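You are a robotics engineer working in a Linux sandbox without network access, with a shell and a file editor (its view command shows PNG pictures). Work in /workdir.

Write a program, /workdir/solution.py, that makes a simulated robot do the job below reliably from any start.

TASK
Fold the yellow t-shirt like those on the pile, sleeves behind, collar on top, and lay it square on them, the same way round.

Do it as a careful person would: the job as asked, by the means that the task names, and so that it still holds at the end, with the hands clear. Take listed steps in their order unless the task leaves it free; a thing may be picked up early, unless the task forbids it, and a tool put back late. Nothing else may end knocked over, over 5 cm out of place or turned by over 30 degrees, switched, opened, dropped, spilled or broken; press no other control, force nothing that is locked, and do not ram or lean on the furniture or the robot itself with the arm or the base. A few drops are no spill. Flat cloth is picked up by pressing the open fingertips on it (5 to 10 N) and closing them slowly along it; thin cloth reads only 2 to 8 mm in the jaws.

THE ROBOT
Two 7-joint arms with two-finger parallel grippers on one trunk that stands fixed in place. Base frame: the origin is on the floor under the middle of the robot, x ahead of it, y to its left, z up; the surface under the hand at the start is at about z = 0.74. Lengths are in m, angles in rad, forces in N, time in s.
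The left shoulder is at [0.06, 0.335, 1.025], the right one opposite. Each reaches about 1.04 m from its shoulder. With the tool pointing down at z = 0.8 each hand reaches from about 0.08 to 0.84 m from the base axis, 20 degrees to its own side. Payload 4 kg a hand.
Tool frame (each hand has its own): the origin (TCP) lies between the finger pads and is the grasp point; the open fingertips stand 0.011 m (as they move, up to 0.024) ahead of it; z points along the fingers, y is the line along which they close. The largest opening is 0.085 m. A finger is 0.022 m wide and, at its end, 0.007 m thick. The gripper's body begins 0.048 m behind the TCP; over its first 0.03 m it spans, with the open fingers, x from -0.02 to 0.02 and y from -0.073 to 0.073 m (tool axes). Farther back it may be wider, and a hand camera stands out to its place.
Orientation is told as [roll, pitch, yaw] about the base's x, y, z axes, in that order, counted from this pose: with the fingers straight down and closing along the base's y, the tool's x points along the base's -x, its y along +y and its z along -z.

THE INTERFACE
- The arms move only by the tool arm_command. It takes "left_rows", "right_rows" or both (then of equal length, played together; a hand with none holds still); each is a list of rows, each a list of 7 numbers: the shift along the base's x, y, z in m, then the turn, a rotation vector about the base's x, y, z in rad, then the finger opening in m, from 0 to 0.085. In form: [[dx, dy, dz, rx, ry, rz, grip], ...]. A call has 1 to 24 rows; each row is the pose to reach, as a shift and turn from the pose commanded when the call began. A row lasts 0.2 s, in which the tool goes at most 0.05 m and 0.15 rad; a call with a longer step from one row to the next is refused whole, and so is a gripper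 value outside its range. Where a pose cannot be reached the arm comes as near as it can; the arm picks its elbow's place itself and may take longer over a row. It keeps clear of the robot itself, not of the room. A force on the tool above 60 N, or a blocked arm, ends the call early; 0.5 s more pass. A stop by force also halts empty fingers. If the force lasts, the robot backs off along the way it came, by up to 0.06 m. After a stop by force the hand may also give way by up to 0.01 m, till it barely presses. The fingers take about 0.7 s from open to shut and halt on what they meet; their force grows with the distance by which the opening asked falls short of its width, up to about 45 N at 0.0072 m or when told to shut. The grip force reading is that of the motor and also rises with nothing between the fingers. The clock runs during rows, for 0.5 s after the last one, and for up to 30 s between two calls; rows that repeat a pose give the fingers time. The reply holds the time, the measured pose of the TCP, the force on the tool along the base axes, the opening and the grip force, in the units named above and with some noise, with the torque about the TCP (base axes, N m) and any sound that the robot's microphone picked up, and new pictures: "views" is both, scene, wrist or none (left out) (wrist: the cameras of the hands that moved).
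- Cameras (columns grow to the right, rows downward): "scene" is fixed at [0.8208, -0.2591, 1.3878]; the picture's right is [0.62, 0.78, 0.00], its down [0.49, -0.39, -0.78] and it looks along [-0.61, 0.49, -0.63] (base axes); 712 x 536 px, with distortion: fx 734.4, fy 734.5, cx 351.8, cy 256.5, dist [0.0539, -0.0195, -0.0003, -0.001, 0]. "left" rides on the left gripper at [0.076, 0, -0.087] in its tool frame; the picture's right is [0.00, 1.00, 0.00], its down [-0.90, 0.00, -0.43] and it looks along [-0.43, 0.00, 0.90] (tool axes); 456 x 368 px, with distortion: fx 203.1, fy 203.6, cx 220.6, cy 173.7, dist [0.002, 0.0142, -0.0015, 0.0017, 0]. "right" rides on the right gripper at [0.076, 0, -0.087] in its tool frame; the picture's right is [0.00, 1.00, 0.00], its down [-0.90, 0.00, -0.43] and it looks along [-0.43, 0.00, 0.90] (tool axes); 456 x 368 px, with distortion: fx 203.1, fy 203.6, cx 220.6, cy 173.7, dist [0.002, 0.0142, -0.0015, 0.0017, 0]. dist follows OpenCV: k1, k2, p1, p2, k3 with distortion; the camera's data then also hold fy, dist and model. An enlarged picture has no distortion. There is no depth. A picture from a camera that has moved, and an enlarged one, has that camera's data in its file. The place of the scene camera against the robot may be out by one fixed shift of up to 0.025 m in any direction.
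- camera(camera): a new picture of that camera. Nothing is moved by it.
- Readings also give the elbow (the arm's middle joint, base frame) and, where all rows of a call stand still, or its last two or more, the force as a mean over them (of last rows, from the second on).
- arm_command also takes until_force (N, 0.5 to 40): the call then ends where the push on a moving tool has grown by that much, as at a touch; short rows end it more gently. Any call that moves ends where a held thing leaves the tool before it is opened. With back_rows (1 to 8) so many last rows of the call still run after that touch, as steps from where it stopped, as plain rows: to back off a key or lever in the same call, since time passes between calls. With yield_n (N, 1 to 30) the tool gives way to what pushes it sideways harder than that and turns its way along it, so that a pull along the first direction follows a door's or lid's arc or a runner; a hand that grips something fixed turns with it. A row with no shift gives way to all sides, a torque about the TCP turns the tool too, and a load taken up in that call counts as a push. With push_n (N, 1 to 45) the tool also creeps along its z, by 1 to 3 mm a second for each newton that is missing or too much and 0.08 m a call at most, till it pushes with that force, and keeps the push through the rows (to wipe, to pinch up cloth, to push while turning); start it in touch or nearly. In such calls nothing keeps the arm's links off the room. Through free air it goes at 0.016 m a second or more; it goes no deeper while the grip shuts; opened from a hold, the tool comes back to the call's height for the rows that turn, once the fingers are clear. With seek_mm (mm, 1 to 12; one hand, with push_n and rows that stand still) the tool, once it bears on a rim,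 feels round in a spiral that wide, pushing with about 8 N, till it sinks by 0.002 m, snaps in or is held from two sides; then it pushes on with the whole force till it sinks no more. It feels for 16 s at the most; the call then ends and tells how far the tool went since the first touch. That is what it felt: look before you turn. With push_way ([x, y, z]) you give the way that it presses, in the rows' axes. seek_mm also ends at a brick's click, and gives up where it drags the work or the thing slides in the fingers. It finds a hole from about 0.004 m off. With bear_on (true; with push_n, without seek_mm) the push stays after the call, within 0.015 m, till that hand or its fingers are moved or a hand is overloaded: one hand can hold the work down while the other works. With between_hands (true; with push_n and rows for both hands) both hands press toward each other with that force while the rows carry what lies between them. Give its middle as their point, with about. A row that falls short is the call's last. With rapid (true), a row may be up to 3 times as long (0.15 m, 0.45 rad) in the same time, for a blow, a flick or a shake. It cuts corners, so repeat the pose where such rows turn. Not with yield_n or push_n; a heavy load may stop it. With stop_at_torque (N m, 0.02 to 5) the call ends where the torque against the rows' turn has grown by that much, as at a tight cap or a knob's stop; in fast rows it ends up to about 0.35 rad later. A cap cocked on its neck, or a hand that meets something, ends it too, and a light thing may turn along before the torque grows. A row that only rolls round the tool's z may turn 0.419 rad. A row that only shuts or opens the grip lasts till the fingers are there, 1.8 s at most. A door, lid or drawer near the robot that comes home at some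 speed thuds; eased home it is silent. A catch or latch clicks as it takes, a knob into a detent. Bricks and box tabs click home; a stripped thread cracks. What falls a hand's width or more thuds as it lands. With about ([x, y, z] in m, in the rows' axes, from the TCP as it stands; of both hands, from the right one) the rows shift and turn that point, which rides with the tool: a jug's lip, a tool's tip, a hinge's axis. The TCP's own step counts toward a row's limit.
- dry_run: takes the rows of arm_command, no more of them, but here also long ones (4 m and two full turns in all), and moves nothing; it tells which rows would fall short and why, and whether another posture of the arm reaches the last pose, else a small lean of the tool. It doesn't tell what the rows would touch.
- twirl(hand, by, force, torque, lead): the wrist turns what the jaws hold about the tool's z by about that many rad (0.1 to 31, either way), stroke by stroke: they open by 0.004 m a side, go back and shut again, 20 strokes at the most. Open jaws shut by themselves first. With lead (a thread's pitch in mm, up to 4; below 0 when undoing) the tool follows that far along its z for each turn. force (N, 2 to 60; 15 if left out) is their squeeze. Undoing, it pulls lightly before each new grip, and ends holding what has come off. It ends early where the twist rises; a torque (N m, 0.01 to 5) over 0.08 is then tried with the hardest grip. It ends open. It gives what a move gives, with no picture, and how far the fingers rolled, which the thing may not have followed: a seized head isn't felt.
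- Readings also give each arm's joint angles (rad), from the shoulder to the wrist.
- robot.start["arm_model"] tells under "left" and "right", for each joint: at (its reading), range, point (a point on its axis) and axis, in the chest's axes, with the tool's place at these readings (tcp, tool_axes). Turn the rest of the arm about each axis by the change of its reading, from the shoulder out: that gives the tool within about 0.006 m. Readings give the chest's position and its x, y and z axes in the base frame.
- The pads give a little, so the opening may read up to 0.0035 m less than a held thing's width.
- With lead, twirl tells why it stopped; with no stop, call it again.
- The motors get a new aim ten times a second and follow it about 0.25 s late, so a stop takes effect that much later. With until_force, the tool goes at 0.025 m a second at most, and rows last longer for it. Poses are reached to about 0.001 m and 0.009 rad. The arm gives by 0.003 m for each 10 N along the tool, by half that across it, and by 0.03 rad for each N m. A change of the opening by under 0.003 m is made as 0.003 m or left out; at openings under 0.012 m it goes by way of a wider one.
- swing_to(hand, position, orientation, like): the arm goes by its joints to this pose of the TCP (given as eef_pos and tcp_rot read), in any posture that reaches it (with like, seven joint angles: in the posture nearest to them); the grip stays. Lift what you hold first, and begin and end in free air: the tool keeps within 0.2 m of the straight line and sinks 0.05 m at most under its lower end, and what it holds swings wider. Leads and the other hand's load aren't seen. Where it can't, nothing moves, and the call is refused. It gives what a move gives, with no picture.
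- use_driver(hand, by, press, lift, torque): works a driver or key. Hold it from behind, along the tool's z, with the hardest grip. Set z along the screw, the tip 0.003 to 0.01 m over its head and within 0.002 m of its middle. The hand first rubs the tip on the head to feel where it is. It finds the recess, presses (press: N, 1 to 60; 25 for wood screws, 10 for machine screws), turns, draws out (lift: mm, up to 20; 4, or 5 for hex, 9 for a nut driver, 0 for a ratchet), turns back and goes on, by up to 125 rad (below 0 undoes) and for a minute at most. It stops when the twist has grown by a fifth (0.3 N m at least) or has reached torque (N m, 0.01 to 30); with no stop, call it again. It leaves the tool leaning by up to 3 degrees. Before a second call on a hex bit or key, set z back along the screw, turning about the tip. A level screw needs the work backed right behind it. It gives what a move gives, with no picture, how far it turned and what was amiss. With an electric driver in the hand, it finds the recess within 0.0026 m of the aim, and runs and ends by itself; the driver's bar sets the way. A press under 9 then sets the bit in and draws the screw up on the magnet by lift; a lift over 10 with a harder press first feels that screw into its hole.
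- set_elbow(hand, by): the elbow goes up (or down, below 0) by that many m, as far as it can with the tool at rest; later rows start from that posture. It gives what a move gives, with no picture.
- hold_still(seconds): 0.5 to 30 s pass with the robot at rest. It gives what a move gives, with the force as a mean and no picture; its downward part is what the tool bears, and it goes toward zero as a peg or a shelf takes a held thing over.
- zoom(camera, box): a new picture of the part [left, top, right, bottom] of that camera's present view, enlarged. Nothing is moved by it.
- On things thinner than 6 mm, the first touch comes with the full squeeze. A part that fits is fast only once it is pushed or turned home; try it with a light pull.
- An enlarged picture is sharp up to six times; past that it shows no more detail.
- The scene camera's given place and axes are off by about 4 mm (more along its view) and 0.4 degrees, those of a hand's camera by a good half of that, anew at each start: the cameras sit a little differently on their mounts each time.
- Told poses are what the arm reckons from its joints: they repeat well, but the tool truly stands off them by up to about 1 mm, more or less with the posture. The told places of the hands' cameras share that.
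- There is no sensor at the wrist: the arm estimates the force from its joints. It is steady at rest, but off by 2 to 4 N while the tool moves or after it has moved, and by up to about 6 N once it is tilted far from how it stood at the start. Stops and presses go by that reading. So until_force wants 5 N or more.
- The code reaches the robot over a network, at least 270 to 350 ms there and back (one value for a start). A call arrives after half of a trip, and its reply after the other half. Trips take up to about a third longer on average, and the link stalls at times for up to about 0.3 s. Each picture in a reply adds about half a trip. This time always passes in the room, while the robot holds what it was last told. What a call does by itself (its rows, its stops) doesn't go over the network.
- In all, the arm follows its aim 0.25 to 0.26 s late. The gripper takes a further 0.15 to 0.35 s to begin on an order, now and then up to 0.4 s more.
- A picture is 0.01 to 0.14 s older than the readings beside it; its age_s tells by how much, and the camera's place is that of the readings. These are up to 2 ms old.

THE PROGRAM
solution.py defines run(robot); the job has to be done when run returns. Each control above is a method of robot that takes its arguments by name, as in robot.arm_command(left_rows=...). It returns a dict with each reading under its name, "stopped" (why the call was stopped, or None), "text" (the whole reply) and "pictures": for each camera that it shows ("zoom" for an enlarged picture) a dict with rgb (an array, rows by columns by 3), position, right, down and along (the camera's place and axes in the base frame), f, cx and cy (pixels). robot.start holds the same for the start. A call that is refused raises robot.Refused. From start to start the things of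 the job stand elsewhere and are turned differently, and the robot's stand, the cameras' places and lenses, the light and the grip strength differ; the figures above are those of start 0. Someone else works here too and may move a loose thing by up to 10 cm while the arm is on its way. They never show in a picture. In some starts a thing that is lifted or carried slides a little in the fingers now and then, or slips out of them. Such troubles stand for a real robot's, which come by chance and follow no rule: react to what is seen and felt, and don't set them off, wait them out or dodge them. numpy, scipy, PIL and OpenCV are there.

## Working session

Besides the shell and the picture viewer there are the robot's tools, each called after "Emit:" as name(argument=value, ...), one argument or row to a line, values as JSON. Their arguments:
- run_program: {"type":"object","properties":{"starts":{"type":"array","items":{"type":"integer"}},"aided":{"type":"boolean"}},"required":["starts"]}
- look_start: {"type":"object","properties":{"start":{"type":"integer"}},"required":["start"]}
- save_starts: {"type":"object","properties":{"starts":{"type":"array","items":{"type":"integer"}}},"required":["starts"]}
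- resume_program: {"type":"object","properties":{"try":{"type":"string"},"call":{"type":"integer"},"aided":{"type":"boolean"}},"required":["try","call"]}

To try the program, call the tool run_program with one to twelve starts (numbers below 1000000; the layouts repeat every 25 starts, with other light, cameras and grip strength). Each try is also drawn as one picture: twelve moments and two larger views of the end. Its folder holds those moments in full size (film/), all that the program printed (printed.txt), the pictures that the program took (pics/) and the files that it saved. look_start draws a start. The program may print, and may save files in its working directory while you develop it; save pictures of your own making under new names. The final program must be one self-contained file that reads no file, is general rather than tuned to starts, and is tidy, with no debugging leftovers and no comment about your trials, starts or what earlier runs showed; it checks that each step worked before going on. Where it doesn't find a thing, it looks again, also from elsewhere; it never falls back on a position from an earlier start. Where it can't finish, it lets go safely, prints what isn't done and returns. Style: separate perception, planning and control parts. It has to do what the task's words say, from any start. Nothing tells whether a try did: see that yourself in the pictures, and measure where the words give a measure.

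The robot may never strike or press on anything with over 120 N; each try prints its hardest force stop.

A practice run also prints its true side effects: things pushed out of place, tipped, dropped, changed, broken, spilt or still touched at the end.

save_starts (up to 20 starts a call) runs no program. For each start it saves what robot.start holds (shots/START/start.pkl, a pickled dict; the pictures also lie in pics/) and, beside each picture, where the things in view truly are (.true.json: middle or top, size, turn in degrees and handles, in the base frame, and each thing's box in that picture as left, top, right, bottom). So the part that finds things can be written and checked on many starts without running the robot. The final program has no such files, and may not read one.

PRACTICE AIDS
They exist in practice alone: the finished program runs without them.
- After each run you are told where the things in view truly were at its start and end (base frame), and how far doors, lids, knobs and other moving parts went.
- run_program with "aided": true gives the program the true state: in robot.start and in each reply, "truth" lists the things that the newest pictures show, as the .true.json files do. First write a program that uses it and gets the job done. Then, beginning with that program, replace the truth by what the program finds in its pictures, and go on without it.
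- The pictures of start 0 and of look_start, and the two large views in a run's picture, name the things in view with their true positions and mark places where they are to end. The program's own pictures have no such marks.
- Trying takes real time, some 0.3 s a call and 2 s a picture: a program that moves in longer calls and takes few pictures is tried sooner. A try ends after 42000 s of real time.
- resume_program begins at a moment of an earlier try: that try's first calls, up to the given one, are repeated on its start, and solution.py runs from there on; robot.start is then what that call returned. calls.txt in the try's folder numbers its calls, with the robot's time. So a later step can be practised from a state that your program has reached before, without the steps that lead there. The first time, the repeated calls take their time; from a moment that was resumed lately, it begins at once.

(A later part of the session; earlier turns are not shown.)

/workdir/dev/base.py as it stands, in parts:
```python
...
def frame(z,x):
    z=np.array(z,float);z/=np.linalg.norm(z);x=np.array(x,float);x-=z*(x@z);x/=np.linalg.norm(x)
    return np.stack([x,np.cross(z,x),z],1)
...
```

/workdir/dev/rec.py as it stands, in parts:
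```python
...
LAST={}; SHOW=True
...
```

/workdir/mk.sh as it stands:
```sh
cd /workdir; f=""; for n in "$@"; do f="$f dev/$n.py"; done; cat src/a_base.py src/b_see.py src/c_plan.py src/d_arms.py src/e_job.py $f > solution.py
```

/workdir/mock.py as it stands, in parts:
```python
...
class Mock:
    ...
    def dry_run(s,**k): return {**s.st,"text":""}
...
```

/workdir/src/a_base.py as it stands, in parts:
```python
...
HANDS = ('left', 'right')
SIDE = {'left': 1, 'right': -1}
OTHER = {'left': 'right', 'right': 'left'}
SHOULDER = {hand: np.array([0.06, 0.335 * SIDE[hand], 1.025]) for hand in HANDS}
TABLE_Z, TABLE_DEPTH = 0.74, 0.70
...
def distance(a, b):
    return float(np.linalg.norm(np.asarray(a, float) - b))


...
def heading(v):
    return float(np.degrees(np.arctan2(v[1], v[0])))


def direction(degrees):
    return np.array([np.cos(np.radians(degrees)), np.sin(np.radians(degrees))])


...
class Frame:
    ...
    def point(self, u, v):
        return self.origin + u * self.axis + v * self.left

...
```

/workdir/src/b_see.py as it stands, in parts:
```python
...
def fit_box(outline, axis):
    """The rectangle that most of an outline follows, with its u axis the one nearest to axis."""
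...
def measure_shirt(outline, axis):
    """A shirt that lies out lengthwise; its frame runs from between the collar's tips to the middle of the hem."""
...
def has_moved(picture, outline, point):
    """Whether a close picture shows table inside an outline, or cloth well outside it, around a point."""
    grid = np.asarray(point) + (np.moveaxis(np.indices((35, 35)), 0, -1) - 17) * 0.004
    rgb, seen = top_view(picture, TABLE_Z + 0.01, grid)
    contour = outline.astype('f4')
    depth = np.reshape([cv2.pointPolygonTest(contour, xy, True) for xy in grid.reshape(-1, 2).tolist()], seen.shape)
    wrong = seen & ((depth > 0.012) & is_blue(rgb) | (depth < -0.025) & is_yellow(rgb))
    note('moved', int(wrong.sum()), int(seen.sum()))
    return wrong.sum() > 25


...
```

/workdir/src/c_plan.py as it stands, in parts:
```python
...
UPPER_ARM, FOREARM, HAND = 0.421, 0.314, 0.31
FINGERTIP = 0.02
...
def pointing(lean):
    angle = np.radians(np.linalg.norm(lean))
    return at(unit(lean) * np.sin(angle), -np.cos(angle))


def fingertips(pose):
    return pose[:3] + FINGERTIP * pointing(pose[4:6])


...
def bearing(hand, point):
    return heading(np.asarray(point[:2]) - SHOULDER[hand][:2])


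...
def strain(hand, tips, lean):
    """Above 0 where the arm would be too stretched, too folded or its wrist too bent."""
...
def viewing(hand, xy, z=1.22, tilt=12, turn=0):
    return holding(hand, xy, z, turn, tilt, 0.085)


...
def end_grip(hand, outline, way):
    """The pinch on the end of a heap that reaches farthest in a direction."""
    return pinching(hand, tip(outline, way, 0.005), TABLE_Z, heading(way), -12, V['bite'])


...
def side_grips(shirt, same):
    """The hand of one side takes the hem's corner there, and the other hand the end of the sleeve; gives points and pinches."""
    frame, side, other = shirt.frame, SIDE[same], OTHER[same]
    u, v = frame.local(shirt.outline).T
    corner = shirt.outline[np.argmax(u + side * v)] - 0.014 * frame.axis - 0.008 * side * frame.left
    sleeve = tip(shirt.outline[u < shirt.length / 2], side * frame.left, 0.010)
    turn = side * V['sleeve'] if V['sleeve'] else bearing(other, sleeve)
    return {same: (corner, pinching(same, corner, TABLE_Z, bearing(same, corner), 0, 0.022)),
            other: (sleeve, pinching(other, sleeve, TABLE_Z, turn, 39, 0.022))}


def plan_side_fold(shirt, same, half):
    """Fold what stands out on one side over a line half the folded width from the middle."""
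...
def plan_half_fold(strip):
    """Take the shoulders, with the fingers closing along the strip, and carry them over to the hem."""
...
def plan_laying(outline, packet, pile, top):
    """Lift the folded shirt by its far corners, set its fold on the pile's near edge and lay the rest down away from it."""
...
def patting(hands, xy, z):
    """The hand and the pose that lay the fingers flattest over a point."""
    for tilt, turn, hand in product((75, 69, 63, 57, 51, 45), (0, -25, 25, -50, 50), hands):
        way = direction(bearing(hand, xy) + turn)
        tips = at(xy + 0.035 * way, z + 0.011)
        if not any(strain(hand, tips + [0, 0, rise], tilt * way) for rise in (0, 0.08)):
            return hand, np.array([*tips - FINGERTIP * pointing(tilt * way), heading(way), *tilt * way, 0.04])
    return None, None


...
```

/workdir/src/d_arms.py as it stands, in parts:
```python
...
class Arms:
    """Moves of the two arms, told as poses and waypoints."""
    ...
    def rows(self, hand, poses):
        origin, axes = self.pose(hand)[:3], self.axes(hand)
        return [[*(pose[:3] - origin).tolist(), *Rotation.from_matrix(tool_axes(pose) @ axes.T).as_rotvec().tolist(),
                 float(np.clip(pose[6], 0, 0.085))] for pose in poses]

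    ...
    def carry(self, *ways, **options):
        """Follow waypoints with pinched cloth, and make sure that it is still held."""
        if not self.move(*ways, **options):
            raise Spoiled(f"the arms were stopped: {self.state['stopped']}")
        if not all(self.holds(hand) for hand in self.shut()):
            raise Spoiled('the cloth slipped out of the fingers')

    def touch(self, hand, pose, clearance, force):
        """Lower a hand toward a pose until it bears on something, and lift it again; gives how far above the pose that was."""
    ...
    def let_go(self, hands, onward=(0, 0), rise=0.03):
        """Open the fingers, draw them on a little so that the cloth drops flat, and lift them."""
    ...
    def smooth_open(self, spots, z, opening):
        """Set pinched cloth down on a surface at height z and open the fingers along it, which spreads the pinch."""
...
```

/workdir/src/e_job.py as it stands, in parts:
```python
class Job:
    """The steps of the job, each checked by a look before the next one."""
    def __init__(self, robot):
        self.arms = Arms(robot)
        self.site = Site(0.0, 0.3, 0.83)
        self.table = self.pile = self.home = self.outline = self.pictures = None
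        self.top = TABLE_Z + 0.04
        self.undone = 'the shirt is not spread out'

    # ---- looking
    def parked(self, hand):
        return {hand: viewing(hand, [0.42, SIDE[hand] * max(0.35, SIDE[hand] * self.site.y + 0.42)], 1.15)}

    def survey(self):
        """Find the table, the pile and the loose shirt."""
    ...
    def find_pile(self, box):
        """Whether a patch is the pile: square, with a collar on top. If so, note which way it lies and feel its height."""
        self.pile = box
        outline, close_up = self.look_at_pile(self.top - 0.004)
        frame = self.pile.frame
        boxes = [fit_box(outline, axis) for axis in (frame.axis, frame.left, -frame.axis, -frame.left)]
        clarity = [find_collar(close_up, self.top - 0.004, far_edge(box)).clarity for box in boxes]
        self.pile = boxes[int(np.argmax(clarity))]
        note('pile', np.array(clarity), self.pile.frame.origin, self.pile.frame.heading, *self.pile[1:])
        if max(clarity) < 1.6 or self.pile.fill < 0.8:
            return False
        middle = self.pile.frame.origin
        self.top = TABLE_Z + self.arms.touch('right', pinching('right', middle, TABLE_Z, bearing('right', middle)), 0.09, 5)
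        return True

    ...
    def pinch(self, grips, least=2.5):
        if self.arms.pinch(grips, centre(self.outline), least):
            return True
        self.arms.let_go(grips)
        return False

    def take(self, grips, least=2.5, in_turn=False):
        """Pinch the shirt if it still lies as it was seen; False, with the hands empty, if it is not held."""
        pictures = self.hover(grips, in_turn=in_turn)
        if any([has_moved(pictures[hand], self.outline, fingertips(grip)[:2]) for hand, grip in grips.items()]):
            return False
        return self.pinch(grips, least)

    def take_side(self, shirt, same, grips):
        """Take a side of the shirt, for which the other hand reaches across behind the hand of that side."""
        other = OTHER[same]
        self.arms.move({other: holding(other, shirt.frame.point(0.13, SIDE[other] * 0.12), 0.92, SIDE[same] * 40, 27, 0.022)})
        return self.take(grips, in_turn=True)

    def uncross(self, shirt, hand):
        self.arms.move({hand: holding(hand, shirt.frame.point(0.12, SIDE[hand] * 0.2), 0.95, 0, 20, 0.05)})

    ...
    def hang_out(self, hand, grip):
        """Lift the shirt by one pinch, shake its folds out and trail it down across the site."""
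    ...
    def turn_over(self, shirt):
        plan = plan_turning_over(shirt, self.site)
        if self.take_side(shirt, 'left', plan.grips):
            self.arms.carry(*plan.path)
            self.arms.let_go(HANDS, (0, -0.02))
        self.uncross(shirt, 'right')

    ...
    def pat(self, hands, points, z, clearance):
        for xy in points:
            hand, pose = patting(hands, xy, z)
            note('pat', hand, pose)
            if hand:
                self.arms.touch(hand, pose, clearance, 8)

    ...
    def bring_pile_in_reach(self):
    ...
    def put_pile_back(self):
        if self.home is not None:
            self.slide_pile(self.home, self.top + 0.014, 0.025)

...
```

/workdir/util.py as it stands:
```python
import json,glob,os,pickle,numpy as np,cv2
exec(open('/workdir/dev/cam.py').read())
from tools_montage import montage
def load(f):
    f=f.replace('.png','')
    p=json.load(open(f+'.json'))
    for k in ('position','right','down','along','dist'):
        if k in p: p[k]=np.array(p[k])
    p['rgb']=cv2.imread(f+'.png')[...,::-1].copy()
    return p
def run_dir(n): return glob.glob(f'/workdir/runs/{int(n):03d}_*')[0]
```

```bash
cd /workdir && python - <<'E'
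p='src/b_see.py'; s=open(p).read(); s=s.replace("wrong.sum() > 25","wrong.sum() > 12"); open(p,'w').write(s)
p='src/e_job.py'; s=open(p).read()
s=s.replace('''        if any([has_moved(pictures[hand], self.outline, fingertips(grip)[:2]) for hand, grip in grips.items()]):
            return False
        return self.pinch(grips, least)
''','''        self.doubted = not self.doubted and any(has_moved(pictures[hand], self.outline, fingertips(grips[hand])[:2]) for hand in grips)
        return not self.doubted and self.pinch(grips, least)
''').replace("        self.top = TABLE_Z + 0.04\n","        self.top = TABLE_Z + 0.04\n        self.doubted = False\n")
open(p,'w').write(s)
E
cat > dev/dry2.py <<'E'

V=dict(bite=0.045,iron=0,shake=0,sleeve=15,pat=1,over=-0.002,carry=0.05)
def choose(rec): pass
class Dry(Arms):
    def begin(s): s.virt={h:Arms.pose(s,h) for h in HANDS}; s.list=[]
    def pose(s,h): return s.virt[h] if getattr(s,'virt',None) else Arms.pose(s,h)
    def move(s,*ways,**k):
        if not getattr(s,'virt',None): return Arms.move(s,*ways,**k)
        for w in ways:
            s.virt={h:w.get(h,s.virt[h]) for h in HANDS}
            if not s.list or max(np.abs((s.virt[h]-s.list[-1][h])[:6]*[1,1,1,.004,.004,.004]).max() for h in HANDS)>0.012: s.list.append(s.virt)
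        return True
    def press(s,poses,least): return s.move(poses)
    def photo(s,h): return None if getattr(s,'virt',None) else Arms.photo(s,h)
    def holds(s,h): return True
    def unwind(s,h): pass
    def shake(s): pass
    def flush(s,label):
        L=s.list[:24]; s.virt=None
        if not L: return
        t=s.robot.dry_run(**{h+'_rows':s.rows(h,[w[h] for w in L]) for h in HANDS})['text']
        t=[l for l in t.split('\n') if not l.startswith(('left_','right_','clock','chest')) and 'joints allow' not in l]
        if t!=['every row is in reach']: print(label,len(L),' '.join(t)[:260])
def dense(P): return np.vstack([np.linspace(a,b,60) for a,b in zip(P,np.roll(P,-1,0))])
def run(robot):
    global has_moved
    J=Job(robot); A=J.arms=Dry(robot); has_moved=lambda *a:False
    J.survey(); J.look=lambda *a,**k:None; s=J.site
    print('top %.4f'%J.top,J.pile.frame.origin.round(2),'%.0f %.3f %.3f'%(J.pile.frame.heading,J.pile.length,J.pile.width))
    sym=lambda h:dense(np.array(h+[(u,-v) for u,v in h[::-1]]))+[s.hem-.48,s.y]
    def view(x): A.move({h:viewing(h,[x,s.y+SIDE[h]*.17]) for h in HANDS}); A.begin()
    view(0.52)
    J.outline=sym([(.02,.02),(0,.055),(.04,.155),(.10,.225),(.2,.2),(.19,.172),(.48,.172)]); sh=measure_shirt(J.outline,(1,0))
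    J.turn_over(sh); A.flush('turn')
    for same in HANDS:
        A.begin(); p=plan_side_fold(sh,same,.103); J.take_side(sh,same,p.grips); A.carry(*p.path); A.smooth_open(p.spots,.743,.06); J.uncross(sh,OTHER[same]); A.flush(same)
    for hand in HANDS:
        A.begin(); J.hang_out(hand,end_grip(hand,J.outline,np.array([0,SIDE[hand]]))); A.flush('hang '+hand)
    J.outline=sym([(.02,.02),(0,.055),(.028,.105),(.48,.105)]); sh=measure_shirt(J.outline,(1,0))
    A.begin(); J.pat(HANDS,[sh.frame.point(.13,v) for v in(.045,-.045)],.744,.05); A.flush('pat'); print(LAST['pat'][0],np.round(LAST['pat'][1][3:6]),end=' ')
    A.begin(); p=plan_half_fold(sh); J.take(p.grips); A.carry(*p.path); A.let_go(HANDS,(.05,0),0); A.flush('half')
    J.outline=o=sym([(.25,.105),(.48,.105)])
    def at_pile(*a):
        F=J.pile.frame; out=direction(0.5*bearing('right',F.origin)); A.move({**J.parked('left'),'right':viewing('right',F.origin-0.08*out,1.12,24,heading(out))})
    J.look_at_pile=at_pile
    at_pile(); A.begin(); J.bring_pile_in_reach(); A.flush('slide'); print(None if J.home is None else (J.pile.frame.origin-J.home).round(2),end=' ')
    at_pile(); A.begin(); p=plan_laying(o,fit_box(o,(1,0)),J.pile,J.top); J.take(p.grips); A.carry(*p.path); A.smooth_open(p.spots,.784,.065); A.flush('carry')
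    A.begin(); J.pat(['right'],[J.pile.frame.point(-.02,v) for v in(.045,-.045)],.787,.05); A.flush('pat2'); print(LAST['pat'][0] and np.round(LAST['pat'][1][3:6]))
    A.begin(); J.put_pile_back(); A.flush('back')
E
sh mk.sh ids dry2 rec && python mock.py 3 2>&1 | tail -5
```

```text
[-0.03  0.31] carry 13 
pat2 10 
[-81.  12. -74.]
back 8 
 clock 19.1
```

Emit:
run_program(
  starts=[3,4,5,6,13,14,16,17,18,21,12,24],
  aided=true,
)

```text
start 3: the program ran to its end; ended at 48 s after 24 calls; force stops 0; side effects: none; picture: runs/016_start3/film.png
truly, at the start (base frame, m): yellow t-shirt middle [0.527, -0.245, 0.775], its own corners (two of the hem, then the upper outer ends) [[0.449, -0.266, 0.742], [0.516, -0.224, 0.742], [0.575, -0.334, 0.741], [0.447, -0.196, 0.743]], the middle of its top edge [0.631, -0.264, 0.742], 18% lying open
truly, at the end (base frame, m): yellow t-shirt middle [0.527, -0.245, 0.775], its own corners (two of the hem, then the upper outer ends) [[0.449, -0.266, 0.742], [0.516, -0.224, 0.742], [0.575, -0.334, 0.741], [0.447, -0.196, 0.743]], the middle of its top edge [0.631, -0.264, 0.742], 18% lying open
top 0.7770 [ 0.49 -0.83] -10 0.224 0.203
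turn 12 left hand would fall short: row 9, 10, 11, 12 (row 9: the arm is stretched; short by 0.041 m and 0.035 rad; no clear posture reaches the last pose from here)
right 14 left hand would fall short: row 3, 4 (row 3: the arm would meet the other arm; short by 0.037 m and 0.052 rad; another posture of the arm reaches the last pose) right hand would fall short: row 4 (row 4: the arm would meet the other arm; short by 0.014 m and 0
left [-54.  44. -60.] [-0.04  0.3 ] [-83.   9. -74.]

start 4: the program ran to its end; ended at 43 s after 24 calls; force stops 0; side effects: none; picture: runs/016_start4/film.png
truly, at the start (base frame, m): yellow t-shirt middle [0.604, 0.136, 0.775], its own corners (two of the hem, then the upper outer ends) [[0.526, 0.153, 0.742], [0.604, 0.16, 0.742], [0.606, 0.035, 0.741], [0.555, 0.216, 0.743]], the middle of its top edge [0.688, 0.071, 0.742], 18% lying open
truly, at the end (base frame, m): yellow t-shirt middle [0.604, 0.136, 0.775], its own corners (two of the hem, then the upper outer ends) [[0.526, 0.153, 0.742], [0.604, 0.16, 0.742], [0.606, 0.035, 0.741], [0.555, 0.216, 0.743]], the middle of its top edge [0.688, 0.071, 0.742], 18% lying open; folded yellow t-shirt middle [0.676, -0.452, 0.771], turned -116.0 degrees; folded yellow t-shirt middle [0.686, -0.448, 0.75], turned -119.0 degrees
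top 0.7797 [ 0.68 -0.45] -28 0.226 0.204
left [-37.  60. -46.] [-0.1   0.07] [-59.  39. -64.]

start 5: the program ran to its end; ended at 40 s after 23 calls; force stops 0; side effects: none; picture: runs/016_start5/film.png
truly, at the start (base frame, m): yellow t-shirt middle [0.567, 0.45, 0.775], its own corners (two of the hem, then the upper outer ends) [[0.488, 0.458, 0.742], [0.565, 0.474, 0.742], [0.581, 0.35, 0.741], [0.51, 0.524, 0.743]], the middle of its top edge [0.659, 0.395, 0.742], 18% lying open; folded yellow t-shirt middle [0.679, -0.139, 0.771], turned -95.0 degrees; folded yellow t-shirt middle [0.688, -0.141, 0.75], turned -98.0 degrees
truly, at the end (base frame, m): yellow t-shirt middle [0.567, 0.45, 0.775], its own corners (two of the hem, then the upper outer ends) [[0.488, 0.458, 0.742], [0.565, 0.474, 0.742], [0.581, 0.35, 0.741], [0.51, 0.524, 0.743]], the middle of its top edge [0.659, 0.395, 0.742], 18% lying open; folded yellow t-shirt middle [0.679, -0.139, 0.771], turned -95.0 degrees; folded yellow t-shirt middle [0.688, -0.141, 0.75], turned -98.0 degrees
top 0.7807 [ 0.68 -0.14] -7 0.223 0.201
turn 12 right hand would fall short: row 12 (row 12: the arm would meet the other arm; short by 0.007 m and 0.07 rad; another posture of the arm reaches the last pose)
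hang right 8 right hand would fall short: row 5 (row 5: joint 4 at its end (1 is at the shoulder); short by 0.008 m and 0.035 rad; another posture of the arm reaches the last pose)
right [49. 49. 57.] None [15. 73. 19.]

start 6: the program ran to its end; ended at 43 s after 24 calls; force stops 0; side effects: none; picture: runs/016_start6/film.png
truly, at the start (base frame, m): yellow t-shirt middle [0.621, -0.036, 0.775], its own corners (two of the hem, then the upper outer ends) [[0.55, 0.001, 0.742], [0.628, -0.013, 0.742], [0.597, -0.134, 0.741], [0.595, 0.054, 0.743]], the middle of its top edge [0.686, -0.12, 0.742], 18% lying open
truly, at the end (base frame, m): yellow t-shirt middle [0.621, -0.036, 0.775], its own corners (two of the hem, then the upper outer ends) [[0.55, 0.001, 0.742], [0.628, -0.013, 0.742], [0.597, -0.134, 0.741], [0.595, 0.054, 0.743]], the middle of its top edge [0.686, -0.12, 0.742], 18% lying open; folded yellow t-shirt middle [0.637, -0.656, 0.771], turned -87.0 degrees
top 0.7800 [ 0.63 -0.66] 1 0.225 0.204
left [-38.  59. -46.] [-0.07  0.18] [-46.  52. -54.]

start 13: the program ran to its end; ended at 48 s after 24 calls; force stops 0; side effects: none; picture: runs/016_start13/film.png
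truly, at the start (base frame, m): yellow t-shirt middle [0.473, -0.043, 0.775], its own corners (two of the hem, then the upper outer ends) [[0.393, -0.048, 0.742], [0.467, -0.019, 0.742], [0.503, -0.139, 0.741], [0.404, 0.021, 0.743]], the middle of its top edge [0.572, -0.082, 0.742], 18% lying open; folded yellow t-shirt middle [0.517, -0.749, 0.771], turned -60.0 degrees; folded yellow t-shirt middle [0.523, -0.74, 0.75], turned -62.0 degrees
truly, at the end (base frame, m): yellow t-shirt middle [0.473, -0.043, 0.775], its own corners (two of the hem, then the upper outer ends) [[0.393, -0.048, 0.742], [0.467, -0.019, 0.742], [0.503, -0.139, 0.741], [0.404, 0.021, 0.743]], the middle of its top edge [0.572, -0.082, 0.742], 18% lying open; folded yellow t-shirt middle [0.517, -0.749, 0.771], turned -60.0 degrees; folded yellow t-shirt middle [0.523, -0.74, 0.75], turned -62.0 degrees
top 0.7775 [ 0.52 -0.75] 28 0.224 0.204
left [-45.  53. -53.] [-0.06  0.14] [-64.  33. -68.]

start 14: the program ran to its end; ended at 44 s after 24 calls; force stops 0; side effects: none; picture: runs/016_start14/film.png
truly, at the start (base frame, m): yellow t-shirt middle [0.45, 0.037, 0.775], its own corners (two of the hem, then the upper outer ends) [[0.375, 0.01, 0.742], [0.438, 0.058, 0.742], [0.506, -0.047, 0.741], [0.366, 0.08, 0.743]], the middle of its top edge [0.556, 0.028, 0.742], 18% lying open
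truly, at the end (base frame, m): yellow t-shirt middle [0.45, 0.037, 0.775], its own corners (two of the hem, then the upper outer ends) [[0.375, 0.01, 0.742], [0.438, 0.058, 0.742], [0.506, -0.047, 0.741], [0.366, 0.08, 0.743]], the middle of its top edge [0.556, 0.028, 0.742], 18% lying open; folded yellow t-shirt middle [0.36, -0.646, 0.771], turned -89.0 degrees; folded yellow t-shirt middle [0.369, -0.642, 0.75], turned -92.0 degrees
top 0.7807 [ 0.36 -0.65] -1 0.224 0.204
left [-42.  55. -50.] [0.   0.05] pat2 10 right hand would fall short: row 1, 2, 3, 4, 5, 6, 7, 8, 9, 10 (row 1: joint 4 at its end (1 is at the shoulder); short by 0.118 m and 0.698 rad; another posture of the arm reaches the last pose)
[-98. -10. -74.]

start 16: the program ran to its end; ended at 45 s after 24 calls; force stops 0; side effects: none; picture: runs/016_start16/film.png
truly, at the start (base frame, m): yellow t-shirt middle [0.562, -0.183, 0.775], its own corners (two of the hem, then the upper outer ends) [[0.482, -0.187, 0.742], [0.556, -0.159, 0.742], [0.59, -0.28, 0.741], [0.494, -0.118, 0.743]], the middle of its top edge [0.66, -0.223, 0.742], 18% lying open
truly, at the end (base frame, m): yellow t-shirt middle [0.562, -0.183, 0.775], its own corners (two of the hem, then the upper outer ends) [[0.482, -0.187, 0.742], [0.556, -0.159, 0.742], [0.59, -0.28, 0.741], [0.494, -0.118, 0.743]], the middle of its top edge [0.66, -0.223, 0.742], 18% lying open
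top 0.7799 [ 0.66 -0.67] -31 0.224 0.202
right 14 left hand would fall short: row 3 (row 3: the arm would meet the other arm; short by 0.016 m and 0.017 rad; another posture of the arm reaches the last pose)
left [-47.  52. -55.] [-0.17  0.21] [-71.  24. -71.]

start 17: the program ran to its end; ended at 40 s after 23 calls; force stops 0; side effects: none; picture: runs/016_start17/film.png
truly, at the start (base frame, m): yellow t-shirt middle [0.479, 0.072, 0.775], its own corners (two of the hem, then the upper outer ends) [[0.406, 0.104, 0.742], [0.484, 0.095, 0.742], [0.46, -0.028, 0.741], [0.447, 0.16, 0.743]], the middle of its top edge [0.548, -0.009, 0.742], 18% lying open
truly, at the end (base frame, m): yellow t-shirt middle [0.479, 0.072, 0.775], its own corners (two of the hem, then the upper outer ends) [[0.406, 0.104, 0.742], [0.484, 0.095, 0.742], [0.46, -0.028, 0.741], [0.447, 0.16, 0.743]], the middle of its top edge [0.548, -0.009, 0.742], 18% lying open; folded yellow t-shirt middle [0.571, -0.511, 0.771], turned -61.0 degrees; folded yellow t-shirt middle [0.578, -0.502, 0.75], turned -64.0 degrees
top 0.7769 [ 0.57 -0.51] 26 0.223 0.203
left [-42.  56. -50.] None [-24.  69. -30.]

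start 18: the program ran to its end; ended at 45 s after 24 calls; force stops 0; side effects: none; picture: runs/016_start18/film.png
truly, at the start (base frame, m): yellow t-shirt middle [0.621, -0.224, 0.775], its own corners (two of the hem, then the upper outer ends) [[0.541, -0.226, 0.742], [0.616, -0.2, 0.742], [0.648, -0.321, 0.741], [0.554, -0.158, 0.743]], the middle of its top edge [0.719, -0.266, 0.742], 18% lying open
truly, at the end (base frame, m): yellow t-shirt middle [0.621, -0.224, 0.775], its own corners (two of the hem, then the upper outer ends) [[0.541, -0.226, 0.742], [0.616, -0.2, 0.742], [0.648, -0.321, 0.741], [0.554, -0.158, 0.743]], the middle of its top edge [0.719, -0.266, 0.742], 18% lying open; folded yellow t-shirt middle [0.623, -0.69, 0.771], turned -62.0 degrees; folded yellow t-shirt middle [0.629, -0.681, 0.75], turned -65.0 degrees
top 0.7803 [ 0.62 -0.69] 25 0.224 0.204
turn 12 left hand would fall short: row 10 (row 10: joint 4 at its end (1 is at the shoulder); short by 0.022 m and 0.017 rad; another posture of the arm reaches the last pose)
right 14 left hand would fall short: row 3, 4 (row 3: the arm would meet the other arm; short by 0.043 m and 0.052 rad; another posture of the arm reaches the last pose)
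left [-50.  49. -57.] [-0.06  0.14] [-28.  66. -35.]

start 21: the program ran to its end; ended at 44 s after 23 calls; force stops 0; side effects: none; picture: runs/016_start21/film.png
truly, at the start (base frame, m): yellow t-shirt middle [0.494, 0.033, 0.775], its own corners (two of the hem, then the upper outer ends) [[0.416, 0.052, 0.742], [0.495, 0.057, 0.742], [0.493, -0.068, 0.741], [0.447, 0.115, 0.743]], the middle of its top edge [0.577, -0.034, 0.742], 18% lying open
truly, at the end (base frame, m): yellow t-shirt middle [0.494, 0.033, 0.775], its own corners (two of the hem, then the upper outer ends) [[0.416, 0.052, 0.742], [0.495, 0.057, 0.742], [0.493, -0.068, 0.741], [0.447, 0.115, 0.743]], the middle of its top edge [0.577, -0.034, 0.742], 18% lying open; folded yellow t-shirt middle [0.387, -0.581, 0.771], turned -90.0 degrees; folded yellow t-shirt middle [0.396, -0.579, 0.75], turned -93.0 degrees
top 0.7795 [ 0.39 -0.58] -2 0.224 0.203
left [-42.  56. -50.] None pat2 10 right hand would fall short: row 1, 2, 3, 4 (row 1: joint 4 at its end (1 is at the shoulder); short by 0.107 m and 0.611 rad; another posture of the arm reaches the last pose)
[-93.  -4. -75.]

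start 12: the program ran to its end; ended at 43 s after 24 calls; force stops 0; side effects: none; picture: runs/016_start12/film.png
truly, at the start (base frame, m): yellow t-shirt middle [0.608, -0.041, 0.775], its own corners (two of the hem, then the upper outer ends) [[0.529, -0.025, 0.742], [0.608, -0.017, 0.742], [0.611, -0.142, 0.741], [0.558, 0.039, 0.743]], the middle of its top edge [0.693, -0.105, 0.742], 18% lying open
truly, at the end (base frame, m): yellow t-shirt middle [0.608, -0.041, 0.775], its own corners (two of the hem, then the upper outer ends) [[0.529, -0.025, 0.742], [0.608, -0.017, 0.742], [0.611, -0.142, 0.741], [0.558, 0.039, 0.743]], the middle of its top edge [0.693, -0.105, 0.742], 18% lying open; folded yellow t-shirt middle [0.679, -0.568, 0.771], turned -93.0 degrees; folded yellow t-shirt middle [0.688, -0.568, 0.75], turned -95.0 degrees
top 0.7787 [ 0.67 -0.57] -5 0.223 0.202
left [-38.  59. -46.] [-0.04  0.16] [-12.  73. -16.]

start 24: the program ran to its end; ended at 40 s after 23 calls; force stops 0; side effects: none; picture: runs/016_start24/film.png
truly, at the start (base frame, m): yellow t-shirt middle [0.623, 0.055, 0.775], its own corners (two of the hem, then the upper outer ends) [[0.551, 0.089, 0.742], [0.629, 0.078, 0.742], [0.602, -0.044, 0.741], [0.594, 0.144, 0.743]], the middle of its top edge [0.69, -0.028, 0.742], 18% lying open; folded yellow t-shirt middle [0.561, -0.511, 0.771], turned -88.0 degrees; folded yellow t-shirt middle [0.57, -0.505, 0.75], turned -90.0 degrees
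truly, at the end (base frame, m): yellow t-shirt middle [0.623, 0.055, 0.775], its own corners (two of the hem, then the upper outer ends) [[0.551, 0.089, 0.742], [0.629, 0.078, 0.742], [0.602, -0.044, 0.741], [0.594, 0.144, 0.743]], the middle of its top edge [0.69, -0.028, 0.742], 18% lying open; folded yellow t-shirt middle [0.561, -0.511, 0.771], turned -88.0 degrees; folded yellow t-shirt middle [0.57, -0.505, 0.75], turned -90.0 degrees
top 0.7802 [ 0.56 -0.51] 0 0.222 0.202
left [-37.  60. -46.] [-0.01  0.02] [-48.  51. -55.]
```

```bash
cd /workdir && python - <<'E'
p='src/c_plan.py'; s=open(p).read()
s=s.replace("turn = side * V['sleeve'] if V['sleeve'] else bearing(other, sleeve)","turn = side * max(15, abs(bearing(other, sleeve)) - 30) if V['sleeve'] else bearing(other, sleeve)")
s=s.replace("""        if not any(strain(hand, tips + [0, 0, rise], tilt * way) for rise in (0, 0.08)):""","""        wrist = tips - (HAND + FINGERTIP) * pointing(tilt * way)
        if distance(wrist + [0, 0, 0.08], SHOULDER[hand]) > 0.32 and not any(strain(hand, tips + [0, 0, rise], tilt * way) for rise in (0, 0.08)):""")
s=s.replace("product((75, 69, 63, 57, 51, 45), (0, -25, 25, -50, 50), hands)","product((75, 69, 63, 57, 51, 45, 36, 27), (0, -25, 25, -50, 50), hands)")
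open(p,'w').write(s)
p='src/e_job.py'; s=open(p).read()
s=s.replace("self.top = TABLE_Z + self.arms.touch(","self.top = TABLE_Z + 0.002 + self.arms.touch(")
open(p,'w').write(s)
E
sh mk.sh ids var rec && python mock.py 3 21 24 2>&1 | cut -c1-100; grep -h "## pat" tmp/mock21.txt tmp/mock24.txt
```

```text
fl -0.004 0.002; fl -0.003 0.000; packet 0.228 0.207 0.968 0.002 3.0 [0.042, -0.0]; packet 0.237 0.2
fl -0.004 0.002; fl -0.002 0.000; packet 0.228 0.208 0.979 0.002 3.0 [0.042, -0.001]; packet 0.235 0
fl -0.003 0.002; fl -0.004 -0.001; packet 0.228 0.21 0.984 0.0 3.0 [0.042, -0.001]; packet 0.238 0.2
## pat right [0.497, 0.053, 0.76, 17.214, 71.641, 22.195, 0.04]
## pat left [0.488, -0.056, 0.76, -66.789, 29.558, -68.93, 0.04]
## pat right [0.381, -0.559, 0.786, -82.065, 3.727, -26.741, 0.04]
## pat right [0.372, -0.639, 0.773, -92.721, -3.561, -74.915, 0.04]
## pat right [0.552, -0.443, 0.773, -60.991, 36.371, -65.591, 0.04]
## pat right [0.549, -0.534, 0.773, -70.815, 24.646, -70.835, 0.04]
```

Emit:
run_program(
  starts=[303,306,316,313,314,321,324,300,323,304,317,305],
  aided=true,
)

```text
start 303: the program ran to its end; ended at 348 s after 171 calls; force stops 0; side effects: none; picture: runs/017_start303/film.png
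truly, at the start (base frame, m): yellow t-shirt middle [0.527, -0.245, 0.775], its own corners (two of the hem, then the upper outer ends) [[0.449, -0.266, 0.742], [0.516, -0.224, 0.742], [0.575, -0.334, 0.741], [0.447, -0.196, 0.743]], the middle of its top edge [0.631, -0.264, 0.742], 18% lying open
truly, at the end (base frame, m): yellow t-shirt middle [0.467, -0.794, 0.793], its own corners (two of the hem, then the upper outer ends) [[0.59, -0.756, 0.797], [0.567, -0.87, 0.79], [0.452, -0.863, 0.79], [0.442, -0.717, 0.792]], the middle of its top edge [0.58, -0.815, 0.789], 29% lying open; folded yellow t-shirt middle [0.469, -0.801, 0.771], turned -100.0 degrees
fl -0.000 0.012; fl -0.002 0.007; packet 0.227 0.221 0.937 0.004 1.757 [0.044, 0.005]; packet 0.225 0.236 0.864 0.012 1.766 [0.054, -0.002]; laid 0.225 0.236 0.864 [0.004, 0.011] 0.0 0.034 1.766 [0.058, 0.009] None; packet 0.225 0.236 0.867 0.013 1.88 [0.054, -0.002]; laid 0.225 0.236 0.867 [0.004, 0.011] 0.0 0.034 1.88 [0.058, 0.009] None;

start 306: the program ran to its end; ended at 337 s after 154 calls; force stops 2, the hardest at 70 N; side effects: none; picture: runs/017_start306/film.png
truly, at the start (base frame, m): yellow t-shirt middle [0.621, -0.036, 0.775], its own corners (two of the hem, then the upper outer ends) [[0.55, 0.001, 0.742], [0.628, -0.013, 0.742], [0.597, -0.134, 0.741], [0.595, 0.054, 0.743]], the middle of its top edge [0.686, -0.12, 0.742], 18% lying open
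truly, at the end (base frame, m): yellow t-shirt middle [0.614, -0.635, 0.794], its own corners (two of the hem, then the upper outer ends) [[0.72, -0.592, 0.791], [0.705, -0.653, 0.795], [0.61, -0.691, 0.79], [0.587, -0.573, 0.798]], the middle of its top edge [0.741, -0.613, 0.782], 29% lying open
fl -0.012 0.001; fl -0.005 0.006; packet 0.234 0.206 0.908 0.01 2.525 [0.044, 0.007]; packet 0.236 0.221 0.871 0.011 2.18 [0.06, 0.004]; laid 0.236 0.221 0.871 [0.001, -0.004] 4.0 0.02 2.18 [0.061, 0.005] None; packet 0.237 0.222 0.865 0.012 2.241 [0.06, 0.004]; laid 0.237 0.222 0.865 [0.001, -0.004] 4.0 0.022 2.241 [0.061, 0.004] None;

start 316: the program ran to its end; ended at 357 s after 164 calls; force stops 0; side effects: none; picture: runs/017_start316/film.png
truly, at the start (base frame, m): yellow t-shirt middle [0.562, -0.183, 0.775], its own corners (two of the hem, then the upper outer ends) [[0.482, -0.187, 0.742], [0.556, -0.159, 0.742], [0.59, -0.28, 0.741], [0.494, -0.118, 0.743]], the middle of its top edge [0.66, -0.223, 0.742], 18% lying open; folded yellow t-shirt middle [0.659, -0.673, 0.771], turned -119.0 degrees
truly, at the end (base frame, m): yellow t-shirt middle [0.63, -0.654, 0.793], its own corners (two of the hem, then the upper outer ends) [[0.767, -0.659, 0.793], [0.704, -0.728, 0.793], [0.529, -0.74, 0.797], [0.644, -0.544, 0.77]], the middle of its top edge [0.737, -0.712, 0.788], 30% lying open
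fl 0.001 0.019; fl -0.003 -0.000; packet 0.228 0.229 0.869 0.016 2.241 [0.044, -0.013]; packet 0.226 0.245 0.827 0.017 2.081 [0.057, -0.011]; laid 0.226 0.245 0.827 [-0.004, 0.009] -1.0 0.033 2.081 [0.053, -0.003] it is not of the size of the pile; packet 0.228 0.245 0.835 0.017 2.31 [0.057, -0.012]; laid 0.228 0.245 0.835 [-0.005, 0.008] -1.0 0.034 2.31 [0.052, -0.005] it is not of the size of the pile;

start 313: the program ran to its end; ended at 376 s after 174 calls; force stops 0; side effects: none; picture: runs/017_start313/film.png
truly, at the start (base frame, m): yellow t-shirt middle [0.473, -0.043, 0.775], its own corners (two of the hem, then the upper outer ends) [[0.393, -0.048, 0.742], [0.467, -0.019, 0.742], [0.503, -0.139, 0.741], [0.404, 0.021, 0.743]], the middle of its top edge [0.572, -0.082, 0.742], 18% lying open
truly, at the end (base frame, m): yellow t-shirt middle [0.418, -0.777, 0.786], its own corners (two of the hem, then the upper outer ends) [[0.417, -0.715, 0.818], [0.448, -0.783, 0.809], [0.428, -0.891, 0.741], [0.41, -0.727, 0.796]], the middle of its top edge [0.454, -0.754, 0.817], 19% lying open
fl 0.001 0.019; fl -0.002 0.002; packet 0.238 0.232 0.904 0.008 2.506 [0.053, 0.008]; packet 0.268 0.243 0.744 0.021 2.69 [0.067, 0.035]; laid 0.268 0.243 0.744 [-0.028, -0.019] -1.0 0.059 2.69 [0.039, 0.015] it is not of the size of the pile; packet 0.268 0.241 0.743 0.023 2.72 [0.067, 0.033]; laid 0.268 0.241 0.743 [-0.029, -0.019] -1.0 0.059 2.72 [0.038, 0.013] it is not of the size of the pile;

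start 314: the program ran to its end; ended at 359 s after 169 calls; force stops 0; side effects: none; picture: runs/017_start314/film.png
truly, at the start (base frame, m): yellow t-shirt middle [0.45, 0.038, 0.775], its own corners (two of the hem, then the upper outer ends) [[0.375, 0.01, 0.742], [0.438, 0.058, 0.742], [0.506, -0.047, 0.741], [0.366, 0.08, 0.743]], the middle of its top edge [0.556, 0.028, 0.742], 18% lying open
truly, at the end (base frame, m): yellow t-shirt middle [0.343, -0.622, 0.794], its own corners (two of the hem, then the upper outer ends) [[0.445, -0.578, 0.793], [0.444, -0.659, 0.792], [0.333, -0.679, 0.792], [0.301, -0.557, 0.79]], the middle of its top edge [0.473, -0.618, 0.781], 30% lying open
fl 0.002 0.007; fl -0.003 0.005; packet 0.234 0.218 0.915 0.01 2.638 [0.068, -0.001]; packet 0.229 0.237 0.876 0.009 2.286 [0.062, -0.008]; laid 0.229 0.237 0.876 [-0.0, 0.005] 2.0 0.026 2.286 [0.062, -0.001] it is not of the size of the pile; packet 0.23 0.236 0.876 0.008 2.369 [0.061, -0.009]; laid 0.23 0.236 0.876 [-0.0, 0.005] 2.0 0.024 2.369 [0.061, -0.002] it is not of the size of the pile;

start 321: the program ran to its end; ended at 395 s after 171 calls; force stops 0; side effects: none; picture: runs/017_start321/film.png
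truly, at the start (base frame, m): yellow t-shirt middle [0.494, 0.033, 0.775], its own corners (two of the hem, then the upper outer ends) [[0.416, 0.052, 0.742], [0.495, 0.057, 0.742], [0.493, -0.068, 0.741], [0.448, 0.115, 0.743]], the middle of its top edge [0.577, -0.034, 0.742], 18% lying open
truly, at the end (base frame, m): yellow t-shirt middle [0.37, -0.564, 0.796], its own corners (two of the hem, then the upper outer ends) [[0.488, -0.554, 0.791], [0.491, -0.64, 0.794], [0.293, -0.62, 0.791], [0.339, -0.482, 0.798]], the middle of its top edge [0.474, -0.588, 0.788], 28% lying open; folded yellow t-shirt middle [0.387, -0.582, 0.771], turned -90.0 degrees; folded yellow t-shirt middle [0.396, -0.579, 0.75], turned -93.0 degrees
Starting over, as the arms were stopped: stopped in row 4 (left hand): the held thing left the tool; the commanded pose is now the measured one.
fl -0.001 0.003; fl -0.024 0.005; packet 0.234 0.217 0.926 0.007 2.409 [0.045, 0.002]; packet 0.227 0.231 0.872 0.009 1.989 [0.024, -0.004]; laid 0.227 0.231 0.872 [0.002, 0.01] -6.0 0.03 1.989 [0.026, 0.004] None; packet 0.228 0.23 0.876 0.009 2.484 [0.025, -0.005]; laid 0.228 0.23 0.876 [0.002, 0.01] -6.0 0.03 2.484 [0.026, 0.003] None;

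start 324: the program ran to its end; ended at 256 s after 131 calls; force stops 0; side effects: none; picture: runs/017_start324/film.png
truly, at the start (base frame, m): yellow t-shirt middle [0.623, 0.055, 0.775], its own corners (two of the hem, then the upper outer ends) [[0.551, 0.089, 0.742], [0.629, 0.078, 0.742], [0.602, -0.044, 0.741], [0.594, 0.144, 0.743]], the middle of its top edge [0.69, -0.028, 0.742], 18% lying open; folded yellow t-shirt middle [0.561, -0.511, 0.771], turned -88.0 degrees; folded yellow t-shirt middle [0.57, -0.505, 0.75], turned -90.0 degrees
truly, at the end (base frame, m): yellow t-shirt middle [0.537, -0.464, 0.788], its own corners (two of the hem, then the upper outer ends) [[0.67, -0.43, 0.79], [0.479, -0.372, 0.742], [0.531, -0.655, 0.741], [0.498, -0.365, 0.78]], the middle of its top edge [0.684, -0.469, 0.78], 38% lying open; folded yellow t-shirt middle [0.557, -0.491, 0.771], turned -86.0 degrees
fl -0.002 0.013; fl -0.004 0.012; packet 0.236 0.231 0.878 0.006 2.476 [0.043, 0.016]; packet 0.242 0.276 0.784 0.022 2.421 [0.057, 0.026]; laid 0.242 0.276 0.784 [0.001, -0.005] -3.0 0.066 2.421 [0.059, 0.018] it is not of the size of the pile; packet 0.243 0.276 0.775 0.023 2.547 [0.058, 0.026]; laid 0.243 0.276 0.775 [-0.0, -0.006] -2.0 0.068 2.547 [0.058, 0.018] it is not of the size of the pile;

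start 300: the program ran to its end; ended at 309 s after 136 calls; force stops 1, the hardest at 62 N; side effects: none; picture: runs/017_start300/film.png
truly, at the start (base frame, m): yellow t-shirt middle [0.563, 0.125, 0.775], its own corners (two of the hem, then the upper outer ends) [[0.49, 0.157, 0.742], [0.569, 0.148, 0.742], [0.546, 0.025, 0.741], [0.532, 0.213, 0.743]], the middle of its top edge [0.633, 0.044, 0.742], 18% lying open; folded yellow t-shirt middle [0.506, -0.405, 0.771], turned -67.0 degrees; folded yellow t-shirt middle [0.514, -0.395, 0.75], turned -69.0 degrees
truly, at the end (base frame, m): yellow t-shirt middle [0.497, -0.428, 0.788], its own corners (two of the hem, then the upper outer ends) [[0.566, -0.495, 0.777], [0.59, -0.426, 0.784], [0.5, -0.542, 0.785], [0.421, -0.232, 0.748]], the middle of its top edge [0.626, -0.376, 0.783], 36% lying open; folded yellow t-shirt middle [0.506, -0.405, 0.771], turned -67.0 degrees; folded yellow t-shirt middle [0.514, -0.395, 0.75], turned -69.0 degrees
fl 0.001 0.013; fl -0.000 0.018; packet 0.239 0.223 0.891 0.008 2.492 [0.054, -0.008]; packet 0.236 0.295 0.778 0.026 2.562 [0.061, -0.04]; laid 0.236 0.295 0.778 [0.001, 0.017] 5.0 0.085 2.562 [0.065, -0.017] it is not of the size of the pile; packet 0.237 0.298 0.78 0.024 2.71 [0.061, -0.038]; laid 0.237 0.298 0.78 [0.002, 0.017] 4.0 0.085 2.71 [0.066, -0.016] it is not of the size of the pile;

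start 323: the program ran to its end; ended at 267 s after 120 calls; force stops 0; side effects: none; picture: runs/017_start323/film.png
truly, at the start (base frame, m): yellow t-shirt middle [0.516, -0.032, 0.775], its own corners (two of the hem, then the upper outer ends) [[0.44, -0.01, 0.742], [0.519, -0.008, 0.742], [0.511, -0.133, 0.741], [0.473, 0.051, 0.743]], the middle of its top edge [0.596, -0.103, 0.742], 18% lying open; folded yellow t-shirt middle [0.586, -0.534, 0.771], turned -62.0 degrees; folded yellow t-shirt middle [0.592, -0.526, 0.75], turned -64.0 degrees
truly, at the end (base frame, m): yellow t-shirt middle [0.58, -0.525, 0.794], its own corners (two of the hem, then the upper outer ends) [[0.66, -0.451, 0.79], [0.713, -0.539, 0.787], [0.573, -0.636, 0.792], [0.516, -0.47, 0.791]], the middle of its top edge [0.688, -0.48, 0.783], 28% lying open; folded yellow t-shirt middle [0.586, -0.534, 0.771], turned -62.0 degrees
fl 0.001 0.009; fl 0.000 0.010; packet 0.233 0.224 0.911 0.008 2.409 [0.05, 0.007]; packet 0.229 0.231 0.875 0.009 1.896 [0.069, 0.004]; laid 0.229 0.231 0.875 [0.004, 0.01] 1.0 0.025 1.896 [0.073, 0.015] None; packet 0.229 0.229 0.879 0.01 2.197 [0.069, 0.007]; laid 0.229 0.229 0.879 [0.005, 0.008] 0.0 0.023 2.197 [0.073, 0.015] None;

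start 304: the program ran to its end; ended at 417 s after 192 calls; force stops 0; side effects: none; picture: runs/017_start304/film.png
truly, at the start (base frame, m): yellow t-shirt middle [0.604, 0.136, 0.775], its own corners (two of the hem, then the upper outer ends) [[0.526, 0.153, 0.742], [0.604, 0.16, 0.742], [0.606, 0.035, 0.741], [0.555, 0.216, 0.743]], the middle of its top edge [0.688, 0.071, 0.742], 18% lying open
truly, at the end (base frame, m): yellow t-shirt middle [0.715, -0.035, 0.747], its own corners (two of the hem, then the upper outer ends) [[0.494, 0.14, 0.749], [0.461, -0.157, 0.756], [0.732, -0.159, 0.753], [0.887, 0.156, 0.743]], the middle of its top edge [0.867, -0.089, 0.742], 78% lying open
Starting over, as the cloth slipped out of the fingers.
Not done: the shirt is not spread out, as the tries are used up.

start 317: the program ran to its end; ended at 414 s after 187 calls; force stops 0; side effects: none; picture: runs/017_start317/film.png
truly, at the start (base frame, m): yellow t-shirt middle [0.479, 0.072, 0.775], its own corners (two of the hem, then the upper outer ends) [[0.406, 0.104, 0.742], [0.484, 0.095, 0.742], [0.46, -0.028, 0.741], [0.447, 0.16, 0.743]], the middle of its top edge [0.548, -0.009, 0.742], 18% lying open
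truly, at the end (base frame, m): yellow t-shirt middle [0.399, -0.017, 0.746], its own corners (two of the hem, then the upper outer ends) [[0.282, 0.255, 0.76], [0.43, 0.027, 0.742], [0.289, -0.275, 0.757], [0.62, 0.106, 0.749]], the middle of its top edge [0.538, -0.16, 0.745], 70% lying open; folded yellow t-shirt middle [0.572, -0.511, 0.771], turned -61.0 degrees
Starting over, as the shirt does not lie flat.
Starting over, as the shirt does not lie flat.
empty left; Not done: the shirt is not spread out, as the tries are used up.

start 305: the program ran to its end; ended at 419 s after 244 calls; force stops 0; side effects: none; picture: runs/017_start305/film.png
truly, at the start (base frame, m): yellow t-shirt middle [0.567, 0.45, 0.775], its own corners (two of the hem, then the upper outer ends) [[0.488, 0.458, 0.742], [0.565, 0.474, 0.742], [0.581, 0.35, 0.741], [0.51, 0.524, 0.743]], the middle of its top edge [0.659, 0.395, 0.742], 18% lying open
truly, at the end (base frame, m): yellow t-shirt middle [0.798, 0.299, 0.755], its own corners (two of the hem, then the upper outer ends) [[0.908, 0.338, 0.752], [0.912, 0.28, 0.75], [0.797, 0.288, 0.745], [0.72, 0.354, 0.764]], the middle of its top edge [0.92, 0.305, 0.744], 26% lying open
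fl -0.007 0.004; fl -0.011 -0.003; packet 0.228 0.205 0.852 0.012 1.747 [0.052, -0.014]; Starting over, as test.
empty right; empty right; empty right; Starting over, as the shirt does not lie flat.
empty right; empty right; empty right; Not done: the shirt is not spread out, as the tries are used up.
```

```bash
cd /workdir && python sv.py 17 'folded,laid' 303 306 316 313 314 321 324 300 323 --px 300 --cols 6
```

```text
(no output)
```

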